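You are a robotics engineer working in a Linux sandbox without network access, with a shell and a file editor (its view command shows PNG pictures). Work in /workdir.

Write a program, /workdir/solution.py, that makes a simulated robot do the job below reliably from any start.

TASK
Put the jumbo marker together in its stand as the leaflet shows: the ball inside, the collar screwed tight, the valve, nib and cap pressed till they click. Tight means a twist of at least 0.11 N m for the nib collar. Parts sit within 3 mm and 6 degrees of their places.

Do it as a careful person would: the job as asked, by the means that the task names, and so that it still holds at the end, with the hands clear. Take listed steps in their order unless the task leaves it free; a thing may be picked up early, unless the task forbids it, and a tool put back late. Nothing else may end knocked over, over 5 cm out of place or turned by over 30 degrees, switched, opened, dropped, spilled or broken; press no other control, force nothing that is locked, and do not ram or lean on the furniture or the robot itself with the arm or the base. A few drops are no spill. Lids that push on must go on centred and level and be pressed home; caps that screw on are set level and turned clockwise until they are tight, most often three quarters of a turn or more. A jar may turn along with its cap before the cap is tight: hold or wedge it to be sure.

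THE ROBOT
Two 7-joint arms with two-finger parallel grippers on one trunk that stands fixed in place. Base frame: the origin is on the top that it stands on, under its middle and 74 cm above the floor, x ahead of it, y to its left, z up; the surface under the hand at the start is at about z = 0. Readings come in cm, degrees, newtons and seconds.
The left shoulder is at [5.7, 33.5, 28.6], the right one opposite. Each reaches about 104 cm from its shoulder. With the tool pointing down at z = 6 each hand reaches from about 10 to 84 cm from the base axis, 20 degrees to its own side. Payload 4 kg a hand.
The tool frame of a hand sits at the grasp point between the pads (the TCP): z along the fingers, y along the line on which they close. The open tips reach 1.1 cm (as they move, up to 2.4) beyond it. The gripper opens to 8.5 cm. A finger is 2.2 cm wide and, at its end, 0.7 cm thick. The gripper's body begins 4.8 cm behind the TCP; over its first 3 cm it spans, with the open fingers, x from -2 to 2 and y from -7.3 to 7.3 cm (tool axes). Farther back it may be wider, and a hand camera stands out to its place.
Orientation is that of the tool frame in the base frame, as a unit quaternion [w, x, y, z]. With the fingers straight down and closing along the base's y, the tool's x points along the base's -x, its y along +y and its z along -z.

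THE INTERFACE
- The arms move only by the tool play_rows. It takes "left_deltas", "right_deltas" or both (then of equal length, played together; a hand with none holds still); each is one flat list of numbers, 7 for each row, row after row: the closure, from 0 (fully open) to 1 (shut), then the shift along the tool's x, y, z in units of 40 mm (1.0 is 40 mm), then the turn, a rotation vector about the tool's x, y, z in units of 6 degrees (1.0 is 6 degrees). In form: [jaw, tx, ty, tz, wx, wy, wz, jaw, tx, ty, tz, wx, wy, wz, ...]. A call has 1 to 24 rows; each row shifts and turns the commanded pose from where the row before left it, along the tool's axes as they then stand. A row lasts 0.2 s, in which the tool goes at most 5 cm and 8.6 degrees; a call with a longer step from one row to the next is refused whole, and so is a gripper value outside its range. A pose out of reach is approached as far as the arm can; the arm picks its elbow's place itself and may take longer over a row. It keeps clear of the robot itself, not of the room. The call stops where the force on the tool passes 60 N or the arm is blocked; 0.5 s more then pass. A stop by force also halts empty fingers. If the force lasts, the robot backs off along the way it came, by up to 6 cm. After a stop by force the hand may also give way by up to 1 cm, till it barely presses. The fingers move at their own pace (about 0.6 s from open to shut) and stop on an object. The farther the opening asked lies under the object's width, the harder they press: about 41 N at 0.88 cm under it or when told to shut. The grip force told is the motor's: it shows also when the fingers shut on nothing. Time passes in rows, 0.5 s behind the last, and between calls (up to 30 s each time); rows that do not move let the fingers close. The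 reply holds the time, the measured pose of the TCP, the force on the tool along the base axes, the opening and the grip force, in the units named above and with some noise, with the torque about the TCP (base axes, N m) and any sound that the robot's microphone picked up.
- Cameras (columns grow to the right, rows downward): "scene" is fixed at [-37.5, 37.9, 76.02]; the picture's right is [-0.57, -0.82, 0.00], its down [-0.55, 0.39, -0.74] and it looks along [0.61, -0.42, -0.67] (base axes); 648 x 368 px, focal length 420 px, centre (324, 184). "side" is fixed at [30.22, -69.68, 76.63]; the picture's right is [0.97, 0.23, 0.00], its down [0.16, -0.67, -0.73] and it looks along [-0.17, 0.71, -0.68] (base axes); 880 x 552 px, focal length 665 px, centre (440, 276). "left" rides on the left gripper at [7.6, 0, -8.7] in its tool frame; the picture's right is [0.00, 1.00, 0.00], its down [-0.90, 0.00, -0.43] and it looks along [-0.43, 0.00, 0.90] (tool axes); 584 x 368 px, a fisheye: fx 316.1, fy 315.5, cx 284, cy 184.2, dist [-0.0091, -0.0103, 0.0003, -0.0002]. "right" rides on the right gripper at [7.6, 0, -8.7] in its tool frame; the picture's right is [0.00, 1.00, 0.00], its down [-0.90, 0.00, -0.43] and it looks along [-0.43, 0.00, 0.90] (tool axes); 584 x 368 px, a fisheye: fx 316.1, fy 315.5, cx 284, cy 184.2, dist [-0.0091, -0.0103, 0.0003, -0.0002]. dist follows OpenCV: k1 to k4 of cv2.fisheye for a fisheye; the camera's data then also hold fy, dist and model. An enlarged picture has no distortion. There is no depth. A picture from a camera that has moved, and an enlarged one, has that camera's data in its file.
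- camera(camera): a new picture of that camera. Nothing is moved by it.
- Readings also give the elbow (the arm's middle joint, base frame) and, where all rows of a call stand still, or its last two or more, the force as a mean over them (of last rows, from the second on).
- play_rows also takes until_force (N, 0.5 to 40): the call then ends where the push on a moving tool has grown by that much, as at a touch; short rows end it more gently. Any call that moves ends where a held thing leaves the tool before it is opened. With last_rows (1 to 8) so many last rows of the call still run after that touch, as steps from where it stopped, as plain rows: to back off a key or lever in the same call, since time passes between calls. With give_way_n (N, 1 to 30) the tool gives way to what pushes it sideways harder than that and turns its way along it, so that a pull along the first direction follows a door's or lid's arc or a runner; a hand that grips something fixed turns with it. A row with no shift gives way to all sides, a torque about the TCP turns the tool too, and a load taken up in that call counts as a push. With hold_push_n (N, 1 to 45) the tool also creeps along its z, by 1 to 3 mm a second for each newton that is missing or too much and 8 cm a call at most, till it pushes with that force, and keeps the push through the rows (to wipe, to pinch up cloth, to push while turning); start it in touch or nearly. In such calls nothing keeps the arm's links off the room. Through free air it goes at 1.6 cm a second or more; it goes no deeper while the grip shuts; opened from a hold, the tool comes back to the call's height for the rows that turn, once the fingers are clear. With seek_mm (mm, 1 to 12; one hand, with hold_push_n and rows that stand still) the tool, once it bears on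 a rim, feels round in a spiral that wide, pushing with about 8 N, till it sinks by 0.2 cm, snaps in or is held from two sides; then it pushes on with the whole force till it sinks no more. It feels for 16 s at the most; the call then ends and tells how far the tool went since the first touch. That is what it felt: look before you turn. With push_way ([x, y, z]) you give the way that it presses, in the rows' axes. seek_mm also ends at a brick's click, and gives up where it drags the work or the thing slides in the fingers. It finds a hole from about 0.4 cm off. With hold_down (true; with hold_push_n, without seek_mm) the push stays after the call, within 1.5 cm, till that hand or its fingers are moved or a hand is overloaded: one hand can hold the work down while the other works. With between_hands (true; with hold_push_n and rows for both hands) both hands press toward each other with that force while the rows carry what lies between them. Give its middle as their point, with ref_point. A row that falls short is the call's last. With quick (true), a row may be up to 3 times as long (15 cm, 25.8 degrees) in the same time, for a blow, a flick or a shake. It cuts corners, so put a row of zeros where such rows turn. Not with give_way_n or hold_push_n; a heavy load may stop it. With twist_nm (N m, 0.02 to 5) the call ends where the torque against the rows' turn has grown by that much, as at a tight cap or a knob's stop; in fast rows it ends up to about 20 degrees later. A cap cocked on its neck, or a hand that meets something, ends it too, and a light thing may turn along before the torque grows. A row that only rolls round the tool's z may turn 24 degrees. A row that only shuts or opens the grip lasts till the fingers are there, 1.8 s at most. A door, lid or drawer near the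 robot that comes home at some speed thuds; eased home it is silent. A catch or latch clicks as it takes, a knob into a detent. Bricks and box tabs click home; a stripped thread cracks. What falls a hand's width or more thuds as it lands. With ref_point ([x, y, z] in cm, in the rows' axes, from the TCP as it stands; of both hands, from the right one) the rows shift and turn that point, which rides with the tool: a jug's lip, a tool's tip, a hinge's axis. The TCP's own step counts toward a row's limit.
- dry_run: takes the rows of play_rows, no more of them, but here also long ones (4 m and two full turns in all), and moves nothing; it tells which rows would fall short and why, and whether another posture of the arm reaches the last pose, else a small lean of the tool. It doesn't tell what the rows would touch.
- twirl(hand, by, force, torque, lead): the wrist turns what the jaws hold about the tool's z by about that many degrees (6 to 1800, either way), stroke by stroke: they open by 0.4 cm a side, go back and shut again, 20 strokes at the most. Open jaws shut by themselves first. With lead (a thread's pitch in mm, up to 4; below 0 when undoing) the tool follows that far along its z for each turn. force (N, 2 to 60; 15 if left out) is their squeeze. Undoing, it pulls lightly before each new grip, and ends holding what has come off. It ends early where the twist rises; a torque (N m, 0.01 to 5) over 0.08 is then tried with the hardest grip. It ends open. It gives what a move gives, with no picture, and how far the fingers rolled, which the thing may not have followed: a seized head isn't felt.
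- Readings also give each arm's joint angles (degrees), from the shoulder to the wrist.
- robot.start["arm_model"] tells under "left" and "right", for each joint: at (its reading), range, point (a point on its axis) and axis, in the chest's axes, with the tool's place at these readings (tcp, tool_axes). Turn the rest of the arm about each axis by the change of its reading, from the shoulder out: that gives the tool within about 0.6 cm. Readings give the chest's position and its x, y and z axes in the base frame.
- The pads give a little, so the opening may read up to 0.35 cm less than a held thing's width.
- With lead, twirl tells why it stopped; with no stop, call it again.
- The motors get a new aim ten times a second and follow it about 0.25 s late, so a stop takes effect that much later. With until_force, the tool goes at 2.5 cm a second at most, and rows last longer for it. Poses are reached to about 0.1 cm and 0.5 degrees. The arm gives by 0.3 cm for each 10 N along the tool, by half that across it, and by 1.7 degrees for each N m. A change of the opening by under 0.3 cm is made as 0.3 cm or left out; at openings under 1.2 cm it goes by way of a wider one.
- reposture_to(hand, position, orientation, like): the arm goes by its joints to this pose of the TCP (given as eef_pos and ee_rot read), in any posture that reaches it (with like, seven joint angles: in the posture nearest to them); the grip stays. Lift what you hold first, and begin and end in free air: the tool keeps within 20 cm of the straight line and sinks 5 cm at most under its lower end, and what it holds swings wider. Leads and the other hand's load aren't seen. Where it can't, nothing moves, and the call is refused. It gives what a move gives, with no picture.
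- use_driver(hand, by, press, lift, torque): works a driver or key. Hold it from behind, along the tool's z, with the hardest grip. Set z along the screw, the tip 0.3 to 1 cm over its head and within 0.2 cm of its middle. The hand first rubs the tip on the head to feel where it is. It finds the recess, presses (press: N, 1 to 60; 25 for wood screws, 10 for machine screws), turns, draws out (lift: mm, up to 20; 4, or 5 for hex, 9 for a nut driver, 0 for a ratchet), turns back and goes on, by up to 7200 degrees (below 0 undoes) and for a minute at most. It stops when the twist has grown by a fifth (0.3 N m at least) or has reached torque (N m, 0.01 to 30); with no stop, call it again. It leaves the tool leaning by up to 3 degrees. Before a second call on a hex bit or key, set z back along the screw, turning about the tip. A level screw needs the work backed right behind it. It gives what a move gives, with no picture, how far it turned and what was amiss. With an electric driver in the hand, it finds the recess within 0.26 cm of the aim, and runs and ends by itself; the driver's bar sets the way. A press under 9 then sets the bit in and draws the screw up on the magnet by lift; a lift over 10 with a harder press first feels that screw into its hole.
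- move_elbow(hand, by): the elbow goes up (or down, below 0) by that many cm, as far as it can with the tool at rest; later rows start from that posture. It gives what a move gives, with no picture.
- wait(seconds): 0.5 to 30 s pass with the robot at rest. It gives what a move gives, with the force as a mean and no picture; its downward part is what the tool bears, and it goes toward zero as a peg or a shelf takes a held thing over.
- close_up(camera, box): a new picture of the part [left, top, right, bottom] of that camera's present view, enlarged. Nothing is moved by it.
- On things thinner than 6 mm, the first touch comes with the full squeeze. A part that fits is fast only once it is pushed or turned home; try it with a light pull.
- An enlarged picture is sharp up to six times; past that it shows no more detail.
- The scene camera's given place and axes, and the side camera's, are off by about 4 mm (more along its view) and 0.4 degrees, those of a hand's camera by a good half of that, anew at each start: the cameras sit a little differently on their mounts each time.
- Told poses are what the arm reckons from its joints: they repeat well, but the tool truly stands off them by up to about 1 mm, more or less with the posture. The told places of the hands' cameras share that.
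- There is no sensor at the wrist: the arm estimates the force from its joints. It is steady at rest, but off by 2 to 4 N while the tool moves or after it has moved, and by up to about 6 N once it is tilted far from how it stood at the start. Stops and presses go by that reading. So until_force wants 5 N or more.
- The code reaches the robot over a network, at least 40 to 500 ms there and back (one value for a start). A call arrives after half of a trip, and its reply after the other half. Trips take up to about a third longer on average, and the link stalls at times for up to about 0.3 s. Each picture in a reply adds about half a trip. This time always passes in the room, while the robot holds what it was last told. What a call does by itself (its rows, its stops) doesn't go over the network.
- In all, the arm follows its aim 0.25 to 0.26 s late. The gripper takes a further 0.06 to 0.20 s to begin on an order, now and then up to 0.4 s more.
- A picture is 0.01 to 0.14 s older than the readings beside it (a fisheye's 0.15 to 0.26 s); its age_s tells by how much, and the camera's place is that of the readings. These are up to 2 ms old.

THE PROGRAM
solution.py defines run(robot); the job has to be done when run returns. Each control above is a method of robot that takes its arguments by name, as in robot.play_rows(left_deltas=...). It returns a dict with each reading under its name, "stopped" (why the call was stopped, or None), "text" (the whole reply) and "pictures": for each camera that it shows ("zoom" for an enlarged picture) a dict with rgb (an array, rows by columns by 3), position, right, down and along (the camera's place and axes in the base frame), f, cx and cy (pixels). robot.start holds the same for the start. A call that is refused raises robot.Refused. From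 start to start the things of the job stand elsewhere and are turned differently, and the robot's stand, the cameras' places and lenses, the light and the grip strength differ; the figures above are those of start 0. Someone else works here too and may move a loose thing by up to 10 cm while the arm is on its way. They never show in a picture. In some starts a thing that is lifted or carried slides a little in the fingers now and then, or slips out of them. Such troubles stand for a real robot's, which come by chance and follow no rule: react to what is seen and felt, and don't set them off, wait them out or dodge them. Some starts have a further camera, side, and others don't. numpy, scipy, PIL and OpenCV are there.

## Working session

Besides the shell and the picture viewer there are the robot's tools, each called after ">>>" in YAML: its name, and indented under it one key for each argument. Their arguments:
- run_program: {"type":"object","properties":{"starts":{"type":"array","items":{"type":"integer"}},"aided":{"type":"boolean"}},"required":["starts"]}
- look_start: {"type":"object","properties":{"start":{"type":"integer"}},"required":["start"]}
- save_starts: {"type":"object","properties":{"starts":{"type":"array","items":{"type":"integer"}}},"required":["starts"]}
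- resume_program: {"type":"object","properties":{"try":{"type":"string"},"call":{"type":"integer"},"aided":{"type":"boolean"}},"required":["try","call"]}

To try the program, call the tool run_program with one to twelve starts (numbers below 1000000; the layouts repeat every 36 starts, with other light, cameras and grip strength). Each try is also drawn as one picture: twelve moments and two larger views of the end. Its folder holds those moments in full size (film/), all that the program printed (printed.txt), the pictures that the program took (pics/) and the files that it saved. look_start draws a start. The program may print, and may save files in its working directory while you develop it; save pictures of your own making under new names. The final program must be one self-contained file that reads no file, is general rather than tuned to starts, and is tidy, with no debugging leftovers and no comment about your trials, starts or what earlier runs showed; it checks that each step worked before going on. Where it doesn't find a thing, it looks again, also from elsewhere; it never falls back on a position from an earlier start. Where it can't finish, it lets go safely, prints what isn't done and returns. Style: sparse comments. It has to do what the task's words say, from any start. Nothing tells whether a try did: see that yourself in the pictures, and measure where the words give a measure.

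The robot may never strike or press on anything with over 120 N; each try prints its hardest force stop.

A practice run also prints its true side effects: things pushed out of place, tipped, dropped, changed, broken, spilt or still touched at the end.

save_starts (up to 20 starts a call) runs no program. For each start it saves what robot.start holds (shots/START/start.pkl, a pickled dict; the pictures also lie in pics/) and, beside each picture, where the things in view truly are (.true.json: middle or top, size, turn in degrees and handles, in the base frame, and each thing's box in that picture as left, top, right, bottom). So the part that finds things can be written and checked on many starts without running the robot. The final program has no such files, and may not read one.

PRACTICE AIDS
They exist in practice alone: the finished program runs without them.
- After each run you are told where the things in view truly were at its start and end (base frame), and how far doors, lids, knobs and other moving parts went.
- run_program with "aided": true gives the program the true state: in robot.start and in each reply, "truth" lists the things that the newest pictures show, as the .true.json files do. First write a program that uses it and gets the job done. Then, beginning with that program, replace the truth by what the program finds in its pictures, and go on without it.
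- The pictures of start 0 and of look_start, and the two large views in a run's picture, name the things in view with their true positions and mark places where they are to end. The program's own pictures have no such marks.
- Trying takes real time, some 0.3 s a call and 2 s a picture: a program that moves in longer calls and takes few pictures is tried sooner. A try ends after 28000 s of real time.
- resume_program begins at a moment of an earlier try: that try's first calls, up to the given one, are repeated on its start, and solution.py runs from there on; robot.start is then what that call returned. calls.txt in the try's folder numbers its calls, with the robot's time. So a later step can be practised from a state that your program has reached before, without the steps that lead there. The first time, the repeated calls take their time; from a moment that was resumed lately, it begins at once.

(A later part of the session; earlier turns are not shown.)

```bash
cd /workdir && cat src/cell.py src/plan.py
```

```text
# ---------------------------------------------------------------- the robot in its room

SLABS = ((np.array([4.0, 0, 0]), (12.0, 24.0), BOARD_TOP), (np.array([2.0, 15.0, 0]), (7.5, 2.2), BLOCK_TOP))
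SLAB_MARKS = np.vstack([rim_marks([middle + (i * half[0], j * half[1], top)
                                   for i, j in ((-1, -1), (1, -1), (1, 1), (-1, 1), (-1, -1))], sign)
                        for (middle, half, top), sign in zip(SLABS, (1, -1))])
DIMPLE = 7.2, 15.0, 2.9
WALL, SILL, DESK = ((64.5, 0, 0), (20, 300, 300)), ((52, 0, 0), (10, 300, 20)), ((0, 136, 0), (100, 50, 50))
SHELF, SHELF_LOAD = ((35, -104, 0), (19, 50, 31)), ((35, -104, 0), (12, 48, 44))
LEAFLET_LEAN, LEAFLET_HALF = spin([0, 1, 0], 28), np.array([5.0, 21.0, 15.0])
LEAFLET_MARKS = rim_marks([(0, 21, 18), (0, 21, 0), (0, -21, 0), (0, -21, 18)] @ LEAFLET_LEAN.T, 1)


class Room:
    """The furniture round the board. Its frame has the stand's usual place at the origin and x toward the window."""

    def __init__(self, views, earlier=None):
        self.board, self.score = placement(views, SLAB_MARKS, earlier.board, (2, 2, 4), 0.7) if earlier else (None, 0)
        if self.score < 0.45:
            self.board, self.score = placement(views, SLAB_MARKS, (25, 0, 5), (22, 32, 80), 2.2)
        self.origin, self.axes = flat(self.board), spin(UP, self.board[2])
        self.leaflet, self.leaflet_score = placement(
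            views, LEAFLET_MARKS, [*self.place([23, 0, 0])[:2], self.board[2]], (15, 15, 14), 1.2)
        if earlier and self.leaflet_score < min(0.5, earlier.leaflet_score + 0.1):
            self.leaflet, self.leaflet_score = earlier.leaflet, earlier.leaflet_score

    def place(self, local):
        return self.origin + np.asarray(local, float) @ self.axes.T

    def local(self, point):
        return (point - self.origin) @ self.axes

    def ground(self, points):
        at = self.local(points)
        height = np.zeros(at.shape[:-1])
        for middle, half, top in SLABS:
            height = np.where((abs(at - middle)[..., :2] - 0.3 < half).all(-1), top, height)
        return height

    def grid(self):
        xs, ys = np.arange(-32, 30, 0.25), np.arange(-52, 52, 0.25)
        return self.place(block_of(xs, ys, [1.6])).reshape(len(xs), len(ys), 3)

    def surfaces(self):
        found = Obstacles()
        found.box([0, 0, -10], np.eye(3), [300, 300, 10])
        for middle, half, top in SLABS:
            found.box(self.place(middle), self.axes, [half[0] + 0.12, half[1] + 0.12, top])
        return found

    def furniture(self, margin=0.6):
        found = Obstacles()
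        for middle, half in WALL, SILL, SHELF, SHELF_LOAD, DESK:
            found.box(self.place(middle), self.axes, half, 1.5)
        seen = self.leaflet_score > 0.25
        foot, yaw = (flat(self.leaflet), self.leaflet[2]) if seen else (self.place([18, 0, 0]), self.board[2])
        axes = spin(UP, yaw) @ LEAFLET_LEAN
        found.box(foot + axes @ (LEAFLET_HALF * [1, 0, 1]), axes, LEAFLET_HALF + [0, 0.5 if seen else 12, 0], margin)
        return found


def mast():
    found = Obstacles()
    found.capsule([-1.4, 0, 10], [-15.7, 0, 72], 3.2)
    found.capsule([-14, 0, 84], [-11, 0, 84], 10)
    found.capsule([0, 0, 0], [0, 0, 4], 5.4)
    found.box([-1.5, 0, 8.8], np.eye(3), [9, 3, 1.5], 0.7)
    return found


class Cell:
    """The robot's calls, with what is known of its state."""

    def __init__(self, robot):
        self.robot, self.reading, self.heard = robot, robot.start, ""
        chest = np.array(robot.start["chest position"])
        self.arms = {h: Arm(robot.start["arm_model"][h], chest) for h in HANDS}
        self.aim = {h: self.pose(h) for h in HANDS}
        self.closure = {h: 0.0 for h in HANDS}
        self.lens = {h: robot.start["pictures"][h] for h in HANDS}
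        self.offset = {h: mount_error(View(self.lens[h]), *self.pose(h), self.gap(h)) for h in HANDS}
        self.rng = np.random.default_rng(0)

    def pose(self, hand):
        w, x, y, z = self.reading[hand + "_ee_rot"]
        return np.array(self.reading[hand + "_eef_pos"]), Rotation.from_quat([x, y, z, w]).as_matrix()

    def joints(self, hand):
        return np.radians(self.reading[hand + "_joint angles"])

    def gap(self, hand):
        return self.reading[hand + "_finger_gap"]

    def force(self, hand):
        return np.array(self.reading[hand + "_contact_force"])

    def call(self, name, **arguments):
        self.reading = getattr(self.robot, name)(**arguments)
        self.heard += "".join(line for line in self.reading["text"].splitlines() if line.startswith("heard"))
        return self.reading["stopped"]

    def play(self, hand, rows, **options):
        for i in range(0, len(rows), 24):
            self.closure[hand] = rows[i][0]
            stopped = self.call("play_rows", **{hand + "_deltas": [float(v) for v in np.ravel(rows[i:i + 24])]}, **options)
            if stopped:
                return stopped

    def shift(self, hand, p, r=None, step=2.0, still=0, **options):
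        """Moves the tool straight to a pose; tells why it was stopped, if it was."""
        p0, r0 = self.aim[hand]
        r = r0 if r is None else r
        turn = Rotation.from_matrix(r0.T @ r).as_rotvec()
        n = max(1, math.ceil(np.linalg.norm(p - p0) / step), math.ceil(math.degrees(np.linalg.norm(turn)) / 5))
        rows = [[self.closure[hand], *((p - p0) @ r0 @ Rotation.from_rotvec(turn * i / n).as_matrix() / n / 4),
                 *(np.degrees(turn) / n / 6)] for i in range(n)]
        stopped = self.play(hand, rows + [[self.closure[hand]] + [0] * 6] * still, **options)
        self.aim[hand] = self.pose(hand) if stopped else (np.array(p, float), r)
        return stopped

    def grip(self, hand, gap):
        closure = float(np.clip(1 - gap / FULL_GAP, 0, 1))
        if closure != self.closure[hand]:
            self.play(hand, [[closure] + [0] * 6])
        return self.gap(hand)

    def hop(self, hand, goal, halvings=2):
        """Goes to a posture close by, in halves if that is refused; tells whether the arm then stands as asked."""
        p, r, points, _ = (v[0] for v in self.arms[hand].forward(goal[None]))
        x, y, z, w = Rotation.from_matrix(r).as_quat().tolist()
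        try:
            stopped = self.call("reposture_to", hand=hand, position=p.tolist(), orientation=[w, x, y, z],
                                like=np.degrees(goal).tolist())
        except self.robot.Refused:
            return halvings > 0 and all(self.hop(hand, q, halvings - 1) for q in ((self.joints(hand) + goal) / 2, goal))
        self.aim[hand] = self.pose(hand) if stopped else (p, r)
        if stopped:
            raise Trouble(f"the {hand} arm was stopped on its way")
        now = self.joints(hand)
        return np.linalg.norm(self.arms[hand].forward(now[None])[2][0, 3] - points[3]) < 3 and abs(now - goal)[4:].max() < 0.3

    def follow(self, hand, postures):
        """Passes through postures in short hops; if the arm does not take one of these, gives it back."""
        for goal in postures:
            hops = math.ceil(math.degrees(abs((goal - self.joints(hand)) * [1, 1, 1, 1, 0.8, 0.8, 0.4]).max()) / 40)
            for left in range(hops, 0, -1):
                q = self.joints(hand) + (goal - self.joints(hand)) / left
                if not self.hop(hand, q):
                    return q

    def body(self, hand, q=None, spare=0.0):
        """An arm as an obstacle to the other."""
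        arm, found = self.arms[hand], Obstacles()
        p, r, points, _ = (v[0] for v in arm.forward((self.joints(hand) if q is None else q)[None]))
        found.capsule(points[1], points[3], 6.8 + spare)
        found.capsule(points[3], points[5], 6.3 + spare)
        found.capsule(points[5], p - r[:, 2] * 13, 5.0 + spare)
        found.box(p + r @ [0, 0, -7.5], r, [2, 7, 4], 1.0 + spare)
        found.box(p + r @ [0, 0, -0.5], r, [1.1, 1.4 + self.gap(hand) / 2, 3], 1.0 + spare)
        found.box(p + r @ [2, 0, -12.3], r, [7.6, 4.0, 4], 1.0 + spare)
        return found

    def gripper(self, hand):
        (p, r), found = self.pose(hand), Obstacles()
        for *centre, radius in hand_spheres(self.gap(hand)):
            found.capsule(p + r @ centre, p + r @ centre, radius)
        return found

    def columns(self):
        return Obstacles(*[arm.column() for arm in self.arms.values()])

    def fingers(self, hand):
        p, r = self.pose(hand)
        return [p + piece @ r.T for piece in finger_pieces(self.gap(hand))]

    def view(self, hand, picture):
        view = View(picture, self.offset[hand])
        for h in HANDS:
            view.hide(self.fingers(h), 0.06 if h == hand else 0.25)
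        return view

    def look(self, hand):
        return self.view(hand, self.robot.camera(camera=hand)["pictures"][hand])

    def close_up(self, hand, point, radius):
        p, r = self.pose(hand)
        along = r @ unit(LENS_WAY)
        whole = View({**self.lens[hand], "position": p + r @ LENS, "right": r[:, 1], "along": along,
                      "down": np.cross(along, r[:, 1])}, self.offset[hand])
        half = radius * whole.scale(point)
        middle = np.clip(whole.project(point), 12, whole.size - 12)
        box = [*np.maximum(middle - half, 0), *np.minimum(middle + half, whole.size)]
        return self.view(hand, self.robot.close_up(camera=hand, box=[int(v) for v in box])["pictures"]["zoom"])


# ---------------------------------------------------------------- grips and viewpoints

class Part:
    """A part and its measures.

    On the part, from its lower end: the piece that the pads take, the lowest they may come, how much sinks out of sight.
    Over the table, of that end: where it is caught by the marker, where it comes to rest, and its seat.
    """

    def __init__(self, name, shape, width, piece=None, lowest=0.0, sunk=0.0, caught=0.0, placed=0.0, seat=0.0):
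        self.name, self.shape, self.width, self.piece, self.lowest = name, shape, width, piece, lowest
        self.showing, self.caught, self.placed, self.seat = shape.above(sunk), caught, placed, seat

    def gripped(self, r):
        """Its shape in a hand that is turned so. Felt is pressed flatter, and may look darker than what is behind."""
        if self.shape is not NIB:
            return self.shape
        shape = Shape(PALE + ("dark",), *NIB.profiles)
        shape.squash = r * [1, 0.895, 1] @ r.T
        return shape

    def spheres(self, pose):
        found = []
        for profile in self.shape.profiles:
            (low, _), (high, _), radius = profile[0], profile[-1], max(r for _, r in profile)
            inset = min(0.6 * radius, (high - low) / 2)
            found += [(*pose.at(h), radius) for h in np.linspace(low + inset, high - inset, int((high - low) / radius) + 1)]
        return np.array(found)

    def obstacle(self, pose):
        found = Obstacles()
        for profile in self.shape.profiles:
            found.cylinder(pose.at(profile[0][0]), pose.at(profile[-1][0]), max(r for _, r in profile))
        return found


BALL_PART = Part("ball", BALL, 1.2, placed=2.2)
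BARREL_PART = Part("barrel", BARREL, 2.62, seat=6.5)
VALVE_PART = Part("valve", VALVE, 1.19, (2.4, 3.35), lowest=2.55, sunk=2.2, caught=12.0, placed=10.93, seat=10.8)
COLLAR_PART = Part("collar", COLLAR, 2.16, (1.7, 3.65), lowest=1.9, caught=12.88, placed=12.7, seat=11.8)
NIB_PART = Part("nib", NIB, 1.19, (0.1, 3.0), lowest=1.7, sunk=1.55, caught=15.0, placed=14.38, seat=14.25)
CAP_PART = Part("cap", CAP, 2.8, (0.0, 4.7), lowest=1.6, caught=14.8, placed=13.66, seat=13.5)
PARTS = BALL_PART, VALVE_PART, COLLAR_PART, NIB_PART, CAP_PART


def reaches(pose, pitches):
    """Ways to come at a round thing from above, rolled about it and pitched toward its lower end."""
    down = frame(pose.axis, -UP + [1e-3, 0, 0])[:, 0]
    for roll in range(-180, 180, 20) if abs(pose.axis[2]) > 0.6 else (0, -6, 6, -12, 12, -20, 20, -30, 30, -40, 40):
        inward = spin(pose.axis, roll) @ down
        for pitch in pitches:
            c, s = math.cos(math.radians(pitch)), math.sin(math.radians(pitch))
            z, x = c * inward - s * pose.axis, c * pose.axis + s * inward
            if z[2] < -0.45:
                yield z, x, c, s, abs(roll) * 0.04 * (1 - abs(pose.axis[2])) + 2.5 * (1 + z[2])


def covered(along, c, s, depth, rim=0.1):
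    """How fully, up to 1, the pads less a rim cover points of the axis; the tips go by depth beyond the point 0."""
    return np.clip((np.minimum(1.1 - abs(along * c), depth + along * s) - rim) / 0.4, 0, 1)


def both_sides(tip, z, x, cost, width):
    """A grip with the camera on either side; its note is the width held."""
    return [Goal(tip - z * tip_reach(width), frame(z, k * x), cost + 0.3 * (k < 0), note=width) for k in (1, -1)]


def grips(part, pose):
    """Grips by which a part can be set on the marker."""
    found, along = [], np.arange(*part.piece, 0.05)
    for z, x, c, s, cost in reaches(pose, (0, -10, 10, -20, 20, 30, 40, 50, 60, 75, 90)):
        for depth, higher in product((0.0, 0.15, 0.3, 0.45, 0.6, 0.8, 1.0, 1.25, 1.6), (0.0, 0.5, 1.0)):
            h = part.lowest + higher + 1.1 * c + max(depth * s, 0) + max(-s, 0) * 0.8
            hold = covered(along - h, c, s, depth).sum() * 0.05
            if hold > 0.35:
                found += both_sides(pose.at(h) + z * depth, z, x, cost + 1.2 / hold + 0.3 * (higher - min(depth, 1)), part.width)
    return found


def rough_grips(part, pose):
    """Grips anywhere on a part's sides or on its ends, good enough to lay it elsewhere."""
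    found, length, points = [], part.shape.length, np.vstack(part.shape.placed(pose.foot, pose.axis))
    along = np.arange(0, length, 0.05)
    radii = np.max([np.interp(along, *np.transpose(profile), 0, 0) for profile in part.shape.profiles], 0)
    for z, x, c, s, cost in reaches(pose, (0, -20, 20, -35, 35, -50, 50)):
        for depth, h in product((0.05, 0.2, 0.35, 0.5, 0.8), np.arange(-0.6, length + 0.7, 0.3)):
            cover = covered(along - h, c, s, depth)
            radius = radii[covered(along - h, c, s, depth + 0.1, -0.28) > 0].max(initial=0.1)
            hold = cover[radii > radius - 0.03].sum() * 0.05
            if hold > 0.17:
                found += both_sides(pose.at(h) + z * depth, z, x, cost + 0.8 / hold + 0.3 * abs(h - length / 2), round(2 * radius, 1))
        for yaw in () if s else (0, -10, 10, -20, 20, -30, 30):
            closing = spin(z, yaw) @ x
            aside, width = np.cross(z, closing), round(np.ptp(points @ closing), 1)
            for depth, off in product((0.2, 0.35, 0.5, 0.8), np.arange(-0.75, 0.8, 0.25)):
                found += both_sides(pose.at(length / 2) + z * depth + aside * off, z, aside,
                                    cost + 0.5 / depth + 2 * abs(off) + 0.08 * abs(yaw), width)
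    return found


def ball_grips(pose):
    return [Goal(BALL.middle(pose) + UP * (tip_reach(1.2) - 0.33), frame(-UP, heading(a)), note=1.2) for a in range(0, 360, 15)]


def upright(held, azimuth, foot):
    """The tool pose, coming from that azimuth, at which a held part stands on foot."""
    across = [0, 0, 1] if abs(held.axis[2]) < 0.9 else [1, 0, 0]
    r = spin(UP, azimuth) @ frame(UP, [-1, 0, 0]) @ frame(held.axis, across).T
    return foot - r @ held.foot, r


def viewpoint(target, way, distance, back, lift=12.0):
    """The tool pose whose camera looks along way at a target, seen lift degrees off the middle, away from the fingers."""
    r = frame(way, back) @ frame(spin([0, 1, 0], lift) @ unit(LENS_WAY), [1, 0, 0]).T
    return target - unit(way) * distance - r @ LENS, r


def sweep(p, gap):
    """The room that a hand takes which points down and turns about its axis."""
    found, spheres = Obstacles(), hand_spheres(gap)
    for z in np.arange(2.5, -26, -1.5):
        reach = np.square(spheres[:, 3]) - np.square(np.maximum(abs(spheres[:, 2] - z + 0.75) - 0.75, 0))
        radius = (np.hypot(*spheres[:, :2].T) + np.sqrt(abs(reach)))[reach > 0].max()
        found.cylinder(p - UP * z, p - UP * (z - 1.5), radius)
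    return found
```

```bash
cd /workdir && ls runs/032_start277 | tail -40 | tr '\n' ' '; echo; ls runs/032_start263 | tail -14 | tr '\n' ' '; cat tools/m.py
```

```text
v148_521_survey.jpg v149_523_marker.jpg v150_523_marker.jpg v151_525_s_cap.jpg v152_525_s_cap.jpg v153_528_witness.jpg v154_531_witness.jpg v155_541_witness.jpg v156_547_survey.jpg v157_547_survey.jpg v158_552_survey.jpg v159_552_survey.jpg v160_560_survey.jpg v161_560_survey.jpg v162_561_s_cap.jpg v163_568_i_cap.jpg v164_568_i_cap.jpg v165_577_survey.jpg v166_577_survey.jpg v167_579_marker.jpg v168_579_marker.jpg v169_581_s_cap.jpg v170_581_s_cap.jpg v171_589_witness.jpg v172_599_witness.jpg v173_603_witness.jpg v174_610_survey.jpg v175_610_survey.jpg v176_611_s_cap.jpg v177_616_survey.jpg v178_616_survey.jpg v179_623_survey.jpg v180_623_survey.jpg v181_625_s_cap.jpg v182_625_s_cap.jpg v183_633_survey.jpg v184_633_survey.jpg v185_634_s_cap.jpg v186_647_survey.jpg v187_647_survey.jpg 
v116_340_s_nib.jpg v117_340_s_nib.jpg v118_347_i_nib.jpg v119_347_i_nib.jpg v120_353_survey.jpg v121_353_survey.jpg v122_355_marker.jpg v123_355_marker.jpg v124_357_s_cap.jpg v125_357_s_cap.jpg v126_359_s_nib.jpg v127_359_s_nib.jpg v128_366_i_nib.jpg v129_366_i_nib.jpg import sys
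from PIL import Image, ImageDraw
out=sys.argv[1]; n=int(sys.argv[2]); W0=min(584,1600//n); ims=[]
for f in sys.argv[3:]:
    i=Image.open(f).convert('RGB'); i.thumbnail((W0,W0)); ImageDraw.Draw(i).text((3,3),f.split('/')[-2][-8:]+' '+f.split('/')[-1][:-4],fill=(255,255,0)); ims.append(i)
w=max(i.width for i in ims); h=max(i.height for i in ims)
W=Image.new('RGB',(w*n,h*((len(ims)+n-1)//n)))
for i,im in enumerate(ims): W.paste(im,(w*(i%n),h*(i//n)))
W.save(out)
```

```bash
cd /workdir && cat src/vis.py
```

```text
# ---------------------------------------------------------------- pictures

class View:
    """A picture with its camera; hidden marks what fingers cover."""

    def __init__(self, picture, offset=np.zeros(3)):
        self.rgb = picture["rgb"]
        self.axes = np.column_stack([picture["right"], picture["down"], picture["along"]])
        self.axes = Rotation.from_matrix(self.axes).as_matrix()
        self.at = picture["position"] + self.axes @ offset
        self.focal = np.array([picture["f"], picture.get("fy", picture["f"])])
        self.centre = np.array([picture["cx"], picture["cy"]]) - 0.5
        self.bend = picture["dist"] if picture.get("model") == "fisheye" else None
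        self.size = np.array(self.rgb.shape[1::-1])
        self.hidden = np.zeros(self.rgb.shape[:2], np.uint8)
        self.keys = {}

    def project(self, points):
        p = (np.asarray(points, float) - self.at) @ self.axes
        if self.bend is None:
            return p[..., :2] / np.maximum(p[..., 2:], 0.5) * self.focal + self.centre
        r = np.linalg.norm(p[..., :2], axis=-1, keepdims=True) + 1e-9
        t = np.arctan2(r, p[..., 2:])
        t = t * (1 + sum(k * np.minimum(t, 1.4) ** (2 * i + 2) for i, k in enumerate(self.bend)))
        return p[..., :2] / r * t * self.focal + self.centre

    def scale(self, point):
        """Pixels to a cm at this point."""
        across = frame(point - self.at)[:, :2].T * 0.1
        return math.sqrt(abs(np.linalg.det(self.project(point + across) - self.project(point)))) * 10

    def shows(self, point, radius):
        return bool(np.isfinite(self.sample("white", self.project(point + radius * np.vstack([np.eye(3), -np.eye(3)])))).all())

    def hide(self, pieces, grow=0.0):
        for piece in pieces:
            piece = piece[(piece - self.at) @ self.axes[:, 2] > 1]
            if len(piece) > 2:
                hull = cv2.convexHull(np.int32(np.clip(self.project(piece), -9000, 9000)))
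                cv2.fillConvexPoly(self.hidden, hull, 1)
                if grow:
                    cv2.polylines(self.hidden, [hull], True, 1, int(2 * grow * self.scale(piece.mean(0))) + 1)

    def key(self, name):
        """An image that is high where the colour is of this kind; a clear edge is a step of about 1."""
        if name not in self.keys:
            r, g, b = cv2.split(cv2.GaussianBlur(np.float32(self.rgb), (0, 0), 0.8))
            total = r + g + b + 30
            self.keys[name] = {"orange": lambda: (2 * r - g - b) / total * 4.5,
                               "blue": lambda: (b - r) / total * 6,
                               "dark": lambda: -np.log(np.maximum(r, g) + 15) * 2.8,
                               "white": lambda: np.log(np.minimum(g, b) + 15) * 4.5,
                               "wood": lambda: (r - b) / total * 6}[name]()
        return self.keys[name]

    def sample(self, name, pixels):
        """The key at these pixels, nan where it cannot be seen."""
        grid = np.float32(pixels.reshape(len(pixels), -1, 2))
        value = cv2.remap(self.key(name), grid, None, cv2.INTER_LINEAR, borderMode=cv2.BORDER_REPLICATE)
        value[cv2.remap(self.hidden, grid, None, cv2.INTER_NEAREST, borderValue=1) > 0] = np.nan
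        return value.reshape(pixels.shape[:-1])


class Shape:
    """A thing made of convex pieces, round about its z.

    Keys are those that may fall at its outline, profiles list heights and radii, rest is its slope as it lies.
    """

    def __init__(self, keys, *profiles, rest=0.0):
        self.keys, self.profiles, self.rest, self.squash = keys, profiles, rest, np.eye(3)
        t = np.linspace(0, 2 * np.pi, 40, endpoint=False)
        self.pieces = [np.vstack([np.stack([r * np.cos(t), r * np.sin(t), h + 0 * t], 1) for h, r in profile])
                       for profile in profiles]
        self.length, self.radius = np.vstack(profiles).max(0)

    def placed(self, foot, axis):
        return [foot + piece @ frame(axis).T @ self.squash for piece in self.pieces]

    def above(self, height):
        return Shape(self.keys, *[[(max(h, height), r) for h, r in profile]
                                    for profile in self.profiles if profile[-1][0] > height])

    def posed(self, middle, axis, score=0.0):
        return Pose(middle - unit(axis) * self.length / 2, axis, score)

    def middle(self, pose):
        return pose.at(self.length / 2)


def sphere(keys, radius):
    return Shape(keys, [(radius * (1 - math.cos(t)), radius * math.sin(t)) for t in np.linspace(0, np.pi, 15)])


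PALE = "white", "blue"
VALVE = Shape(("orange",), [(0, 0.585), (0.2, 0.772), (2.2, 0.772)], [(2.2, 1.015), (2.4, 1.015)],
              [(2.4, 0.597), (3.34, 0.597), (3.4, 0.54)], rest=6.6)
COLLAR = Shape(("dark",), [(0, 1.335), (0.045, 1.38), (1.64, 1.38), (1.7, 1.315)],
               [(1.7, 1.082), (3.63, 1.082), (4.0, 0.957)], rest=-8.6)
NIB = Shape(PALE, [(0, 0.495), (0.105, 0.595), (3.05, 0.595), (3.35, 0.52), (3.57, 0.33), (3.65, 0.05)])
CAP = Shape(("blue",), [(0, 1.37), (0.035, 1.402), (4.7, 1.402), (4.92, 1.24)])
BARREL = Shape(PALE + ("wood",), [(0, 1.31), (5.12, 1.31), (5.27, 1.265)], [(5.27, 1.05), (6.31, 1.05), (6.5, 0.985)])
STAND = Shape(("dark",), [(0, 4.0), (0.8, 4.0)])
# The ball is a mirror: dark between the pads or in the barrel; in the open, a pale patch shows within its rim.
BALL, GLINT = sphere(("dark",), 0.6), sphere(PALE, 0.48)
BOARD_TOP, BLOCK_TOP, MOUTH = 1.2, 2.4, 13.0
GROUNDS = 0.0, BOARD_TOP, BLOCK_TOP
BLUENESS = {"orange": (-9, -1.3), "dark": (-0.75, 0.75), "white": (-0.75, 0.75), "blue": (0.9, 9)}


def outline(view, pieces, spacing):
    """Points on the outline of convex pieces, and the outward normals there in the picture."""
    pixels = [view.project(piece) for piece in pieces]
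    hulls = [cv2.convexHull(np.float32(u), returnPoints=False)[:, 0] for u in pixels]
    found = []
    for i, (piece, u, hull) in enumerate(zip(pieces, pixels, hulls)):
        after = np.roll(hull, -1)
        edge = u[after] - u[hull]
        length = np.linalg.norm(edge, axis=1) + 1e-9
        run = np.cumsum(length)
        at = np.arange(spacing / 2, run[-1], spacing)
        k = np.searchsorted(run, at)
        t = (1 - (run[k] - at) / length[k])[:, None]
        points = piece[hull[k]] * (1 - t) + piece[after[k]] * t
        normals = edge[k, ::-1] * [1, -1] / length[k, None]
        beyond, keep = view.project(points) + normals * 1.5, np.ones(len(k), bool)
        for j, (v, other) in enumerate(zip(pixels, hulls)):
            if j != i:
                side = (v[np.roll(other, -1)] - v[other])[:, ::-1] * [1, -1]
                keep &= (beyond @ side.T > (v[other] * side).sum(1)).any(1)
        found.append((points[keep], normals[keep]))
    return np.vstack([f[0] for f in found]), np.vstack([f[1] for f in found])


def edges(view, keys, pixels, normals, reach):
    """How far along each normal a key falls most steeply, and by how much."""
    steps = np.arange(-int(reach) - 4, int(reach) + 5)
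    line = pixels[:, None] + steps[:, None] * normals[:, None]
    profile = np.mean([[view.sample(key, line + k * normals[:, None, ::-1] * [1, -1]) for key in keys] for k in (-1.2, 0, 1.2)], 0)
    fall = np.nan_to_num(profile[..., :-4] + profile[..., 1:-3] - profile[..., 3:-1] - profile[..., 4:]).max(0) * 0.6
    steps = steps[2:-2]
    peak = (fall[:, 1:-1] >= fall[:, :-2]) & (fall[:, 1:-1] >= fall[:, 2:])
    liking = np.sqrt(np.maximum(fall[:, 1:-1], 0)) * peak * np.exp(-0.5 * (steps[1:-1] / reach) ** 2)
    k, rows = liking.argmax(1) + 1, np.arange(len(pixels))
    before, top, after = fall[rows, k - 1], fall[rows, k], fall[rows, k + 1]
    shift = steps[k] + np.clip(0.5 * (before - after) / (before - 2 * top + after - 1e-9), -1, 1)
    seen = np.isfinite(profile[0, :, len(steps) // 2:len(steps) // 2 + 5]).all(1)
    return shift, np.clip(top, 0, 1) * (liking.max(1) > 0) * seen, seen


class Pose:
    """Where a round thing is: the middle of its lower end, and the way to its upper end."""

    def __init__(self, foot, axis, score=0.0):
        self.foot, self.axis, self.score = np.asarray(foot, float), unit(axis), score

    def at(self, height):
        return self.foot + self.axis * height

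    def moved(self, p, r):
        return Pose(p + r @ self.foot, r @ self.axis, self.score)

    def seen_from(self, p, r):
        return Pose(r.T @ (self.foot - p), r.T @ self.axis, self.score)


def lattice(first, second, reach, step=0.1):
    grid = np.arange(-reach, reach + step / 2, step)
    return (grid[:, None, None] * first + grid[:, None] * second).reshape(-1, 3)


def contrast(view, keys, pixels, side):
    """How clearly a key falls across these pixels, from -0.5 to 1; nan where they cannot be seen."""
    return np.clip(np.max([view.sample(key, pixels - side) - view.sample(key, pixels + side) for key in keys], 0), -0.5, 1)


def slid(views, shape, pose, shifts):
    """The pose with the shift that puts its outline best on the pictures."""
    middle, score = shape.middle(pose), 0
    for view in views:
        scale = view.scale(middle)
        points, normals = outline(view, shape.placed(pose.foot, pose.axis), 0.2 * scale)
        pixels = view.project(points) + (view.project(middle + shifts) - view.project(middle))[:, None]
        step = contrast(view, shape.keys, pixels, normals * max(0.13 * scale, 1.5))
        score += np.nansum(step, 1) / (np.isfinite(step).sum(1) + 0.15 * len(points))
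    return Pose(pose.foot + shifts[score.argmax()], pose.axis, score.max() / len(views))


def across(view, point, reach, step):
    return lattice(*frame(point - view.at)[:, :2].T, reach, step)


def best_of(poses):
    return max(poses, key=lambda pose: pose.score)


def fit(views, shape, pose, stiffness, reach=0.4):
    """Refines a pose on the outlines. stiffness(pose) gives rows on (shift, turn) and what they should come to."""
    # Cameras are a little off, so the thing may slip in each picture, at a price.
    size, slips, price = 6 + 3 * len(views), [], [np.eye(6) * 1e-3]
    for view in views:
        ray = shape.middle(pose) - view.at
        slips.append(slid([view], shape, pose, across(view, pose.foot, reach, 0.08)).foot - pose.foot)
        price.append(frame(ray) / np.square([0.002, 0.002, 0.02]) @ frame(ray).T / (ray @ ray))
    slips, price = np.array(slips), block_diag(*price)
    for reach in (0.3, 0.25, 0.2, 0.15, 0.12, 0.08, 0.05, 0.05):
        middle, hits = shape.middle(pose), []
        held, wanted = stiffness(pose)
        normal, target = price.copy(), -price[:, 6:] @ slips.ravel()
        normal[:6, :6] += held.T @ held
        target[:6] += held.T @ wanted
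        for i, (view, slip) in enumerate(zip(views, slips)):
            scale = view.scale(middle)
            points, normals = outline(view, shape.placed(pose.foot + slip, pose.axis), max(2.0, 0.05 * scale))
            pixels = view.project(points)
            span = max(2.5, reach * scale)
            shift, strength, seen = edges(view, shape.keys, pixels, normals, span)
            grad = np.stack([((view.project(points + 0.01 * e) - pixels) * normals).sum(1) for e in np.eye(3)], 1) * 100 / scale
            rows = np.zeros((len(points), size))
            rows[:, :3], rows[:, 3:6], rows[:, 6 + 3 * i:9 + 3 * i] = grad, np.cross(points - middle - slip, grad), grad
            weight = strength / (1 + (shift / (0.4 * span)) ** 2) ** 2 / max(0.06, 3 / scale) ** 2
            normal += rows.T @ (rows * weight[:, None])
            target += rows.T @ (shift / scale * weight)
            hits.append(np.minimum(strength / 0.25, 1)[abs(shift) < max(1.0, 0.025 * scale)].sum() / (seen.sum() + 5))
        step = np.linalg.solve(normal, target)
        turn = Rotation.from_rotvec(step[3:6]).as_matrix()
        pose = Pose(middle + step[:3] + turn @ (pose.foot - middle), turn @ pose.axis, (min(hits) + np.mean(hits)) / 2)
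        slips += step[6:].reshape(-1, 3)
    return pose


def tied(shape, anchor, ways, give, lean):
    """Springs that hold a pose near an anchor: give (cm) along the columns of ways, lean (degrees) about them."""
    def stiffness(pose):
        rows = np.kron(np.eye(2), ways.T) / np.concatenate([give, np.radians(lean)])[:, None]
        miss = shape.middle(anchor) - shape.middle(pose)
        return rows, rows @ np.concatenate([miss, np.cross(pose.axis, anchor.axis)])
    return stiffness


def glance(view, shape, pose, reach, turn=0.1):
    """A thing of known height, found again near its pose."""
    seen = slid([view], shape, pose, lattice(*LEVEL, reach))
    seen = fit([view], shape, seen, tied(shape, pose, np.eye(3), [3, 3, 0.02], [0.1, 0.1, turn]))
    say('glance', seen.foot - pose.foot, angle_between(seen.axis, pose.axis), seen.score)
    snap('glance', view, [(shape, seen)])
    return seen


def directions(step):
    return [heading(a, e) for e in np.arange(-90, 91, step)
            for a in np.linspace(0, 360, max(1, round(360 / step * math.cos(math.radians(e)))), endpoint=False)]


def crossing(rays, guess, doubt):
    """The point nearest to rays (eye, point); a guess, doubted by so many cm along x, y and z, steadies it."""
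    normal = np.diag(0.01 / np.square(doubt))
    target = normal @ guess
    for eye, point in rays:
        across = np.eye(3) - np.outer(unit(point - eye), unit(point - eye))
        normal, target = normal + across, target + across @ point
    return np.linalg.solve(normal, target)


def way_round(views, shape, pose):
    """How much better, up to 1, the pictures show the ends where the pose has them than the other way round."""
    steps = [], []
    for view in views:
        own = fit([view], shape, pose, tied(shape, pose, frame(pose.foot - view.at), [9, 9, 0.3], [1, 1, 9]))
        scale, rivals = view.scale(own.foot), (own, shape.posed(shape.middle(own), -own.axis))
        lines = [outline(view, shape.placed(rival.foot, rival.axis), 1.0) for rival in rivals]
        pixels = [view.project(points) for points, _ in lines]
        apart = np.linalg.norm(pixels[0][:, None] - pixels[1], axis=-1)
        for k in (0, 1):
            differs = apart.min(1 - k) > 0.055 * scale
            if differs.any():
                steps[k].extend(contrast(view, shape.keys, pixels[k][differs], lines[k][1][differs] * max(0.04 * scale, 1.5)))
    mine, rival = (np.nansum(step) / (np.isfinite(step).sum() + 10) for step in steps)
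    return mine - rival


def refined(views, shape, pose, hinge=None):
    """A fit that turns freely only about a hinge, if there is one; a single view allows only turns on the table."""
    hinge = UP if len(views) == 1 else hinge
    lean = 30 if hinge is None else 0.5
    return fit(views, shape, pose, tied(shape, pose, frame(UP if hinge is None else hinge), [1, 1, 0.5], [lean, lean, 30]))


def likeliest(views, shape, guesses, reach, hinge=None):
    """The best pose within reach of some guesses, whose scores count toward them."""
    rough = []
    for guess in guesses:
        near = shape.middle(guess)
        seen = [slid([view], shape, guess, across(view, near, reach, 0.2)) for view in views]
        middle = crossing([(view.at, shape.middle(pose)) for view, pose in zip(views, seen)], near, (5, 5, 0.5))
        rough.append(shape.posed(middle, guess.axis, np.mean([pose.score for pose in seen]) + guess.score))
    rough.sort(key=lambda pose: -pose.score)
    return refined(views, shape, best_of(refined(views, shape, pose, hinge) for pose in rough[:4]), hinge)


def locate(views, shape, near, reach):
    """The pose of a thing that lies any way round near a point, most likely flat; its lowest point is set on the ground."""
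    guesses = [shape.posed(near, heading(a, shape.rest), 0.04) for a in range(0, 360, 10)]
    pose = likeliest(views, shape, guesses + [shape.posed(near, axis) for axis in directions(20)], reach)
    if way_round(views, shape, pose) < 0:
        pose = refined(views, shape, shape.posed(shape.middle(pose), -pose.axis))
    over = np.vstack(shape.placed(pose.foot, pose.axis))[:, 2].min() - np.array(GROUNDS)
    over = over[abs(over).argmin()]
    return Pose(pose.foot - UP * over, pose.axis, pose.score) if abs(over) < 0.35 else pose


def spots(view, shape, grid):
    """Points of a level grid, 0.25 cm apart, where a patch of the shape's colour and size stands out; the clearest first."""
    def disc(width):
        return cv2.getStructuringElement(cv2.MORPH_ELLIPSE, (int(width * 4) | 1,) * 2)

    pixels = view.project(grid)
    key, blueness = view.sample(shape.keys[0], pixels), view.sample("blue", pixels)
    key = np.float32(np.where(np.isfinite(key), key, np.nanmedian(key)))
    core = cv2.GaussianBlur(cv2.erode(cv2.GaussianBlur(key, (0, 0), 1), disc(0.8 * shape.radius)), (0, 0), 2 * shape.radius)
    rise = core - cv2.GaussianBlur(cv2.morphologyEx(key, cv2.MORPH_OPEN, disc(2 * shape.radius + 2)), (0, 0), 2)
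    low, high = BLUENESS[shape.keys[0]]
    rise = np.where((blueness > low) & (blueness < high), rise, 0)
    peak = (rise == cv2.dilate(rise, disc(4))) & (rise > 0.3)
    return grid[peak][np.argsort(-rise[peak])]


def glints(view, grid):
    """How far a pale patch of the ball's size stands out on every side, at the points of a grid where that peaks."""
    rays = unit(grid - view.at)
    inner, outer = ([view.project(grid + radius * unit(np.cross(rays, heading(a)))) for a in range(0, 360, 30)] for radius in (0.2, 0.72))
    rise = np.max([np.mean([view.sample(key, u) for u in inner], 0) - [view.sample(key, u) for u in outer] for key in PALE], 0)
    rise = np.float32(np.nan_to_num(np.sort(np.minimum(rise, 1.5), 0)[:7].mean(0)))
    return rise * (rise == cv2.dilate(rise, np.ones((9, 9))))


def sparkles(view, point):
    """Does the middle of a grey patch of the ball's size mirror a light?"""
    disc = across(view, point, 0.56, 0.04)
    white, blue = (view.sample(key, view.project(point + disc)) for key in PALE)
    out = np.where(np.isfinite(white), np.linalg.norm(disc, axis=1), np.inf)
    middle, rim = out < 0.35, abs(out - 0.46) < 0.09
    return middle.any() and rim.any() and white[middle].max() > np.percentile(white[rim], 90) + 0.6 and abs(np.median(blue[middle])) < 1.2


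def block_of(xs, ys, zs):
    return np.stack(np.meshgrid(xs, ys, zs, indexing="ij"), -1).reshape(-1, 3).astype(float)


def finger_pieces(gap):
    """The gripper as convex pieces in the tool frame."""
    g, tip = gap / 2, tip_reach(gap)
    pieces = [block_of((-2, 2), (-4.2, 4.2), (-4.8, -10)), block_of((-3.8, 3.8), (-3.8, 3.8), (-10, -30))]
    for k in (-1, 1):
        pieces += [block_of((-1.1, 1.1), (k * g, k * (g + 0.72)), (tip, tip - 3.75)),
                   block_of((-0.75, 0.75), (k * (g + 0.7), k * (g + 1.38)), (tip - 0.6, tip - 4.2)),
                   np.vstack([block_of((-1.5, 1.5), (k * g, k * (g + 1.5)), (tip - 3.75,)),
                              block_of((-1.5, 1.5), (k * (g + 3.1),), (tip - 4.5,)),
                              block_of((-2, 2), (k * 0.5, k * 7.2), (-7, -9.5))])]
    return pieces


def mount_error(view, p, r, gap):
    """How far a hand's camera sits off its told place, in its own axes, by the light strips on the open fingers."""
    g, tip = gap / 2, tip_reach(gap)
    marks = [((1.1, k * (g + y), tip - z), (0, k * out, 0)) for k in (-1, 1)
             for y, out, first in ((0.18, -1, 0.5), (0.72, 1, 1.2)) for z in np.linspace(first, 3.5, 14)]
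    marks += [((1.1, k * (g + y), tip - 3.75), (0, 0, -1)) for k in (-1, 1) for y in np.linspace(0.28, 0.62, 8)]
    points, outward = p + np.array([m[0] for m in marks]) @ r.T, np.array([m[1] for m in marks]) @ r.T
    pixels = view.project(points)
    normals = unit(view.project(points + 0.01 * np.cross(outward, r[:, 0])) - pixels)[:, ::-1] * [1, -1]
    normals *= np.sign(((view.project(points + 0.01 * outward) - pixels) * normals).sum(1))[:, None]
    grid = np.arange(-0.77, 0.78, 0.07)
    shifts = block_of(grid, grid, grid)
    tried = view.project(points + shifts[:, None])
    step = view.sample("white", tried - 2 * normals) - view.sample("white", tried + 2 * normals)
    score = np.nan_to_num(np.clip(step, -1, 1.5)).mean(1)
    shift = shifts[score.argmax()]
    for _ in range(5):
        pixels = view.project(points + shift)
        miss, weight, _ = edges(view, ("white",), pixels, normals, 2.5)
        rows = np.stack([((view.project(points + shift + 0.01 * e) - pixels) * normals).sum(1) for e in np.eye(3)], 1) * 100
        weight = weight / (1 + miss ** 2)
        shift = shift + np.linalg.solve(rows.T @ (rows * weight[:, None]) + np.eye(3), rows.T @ (miss * weight))
    return -shift @ view.axes if score.max() > 1.0 else np.zeros(3)


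def rim_marks(corners, sign):
    """Points along a chain of corners, each with the level way from it to the side where wood is."""
    marks = []
    for a, b in zip(np.array(corners[:-1], float), np.array(corners[1:], float)):
        count = int(np.linalg.norm(b - a) / 1.5) + 1
        marks += [(a + (b - a) * (k + 0.5) / count, sign * unit(np.cross(b - a, UP))) for k in range(count)]
    return np.array(marks)


def placement(views, marks, guess, spans, step):
    """The x, y and yaw near a guess at which marks lie best on the edges of wood, and how well."""
    best, spans = np.array(guess, float), np.array(spans, float)
    while True:
        steps = np.array([step, step, step * 2.5])
        tried = best + block_of(*(np.arange(-n, n + 1) for n in np.ceil(spans / steps))) * steps
        rotations, score, seen = turns(UP, np.radians(tried[:, 2])), 0, 0.15 * len(marks)
        points = marks[:, 0] @ rotations.transpose(0, 2, 1) + (tried * [1, 1, 0])[:, None]
        side = marks[:, 1] @ rotations.transpose(0, 2, 1) * max(0.75 * step, 0.3)
        for view in views:
            rise = view.sample("wood", view.project(points + side)) - view.sample("wood", view.project(points - side))
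            score, seen = score + np.nan_to_num(np.clip(rise, -0.3, 0.8)).sum(1) / 0.8, seen + np.isfinite(rise).sum(1)
        score = score / np.maximum(seen, 0.6 * len(marks))
        best, spans, step = tried[score.argmax()], steps * 1.5, step * 0.4
        if step < 0.06:
            return best, score.max()
```

```bash
cd /workdir && python3 tools/m.py /tmp/a.png 4 runs/032_start277/v171_589_witness.jpg runs/032_start277/v172_599_witness.jpg runs/032_start277/v173_603_witness.jpg runs/032_start277/v165_577_survey.jpg runs/032_start263/v126_359_s_nib.jpg runs/032_start263/v127_359_s_nib.jpg runs/032_start263/v122_355_marker.jpg runs/032_start263/v128_366_i_nib.jpg
```

```text
(no output)
```

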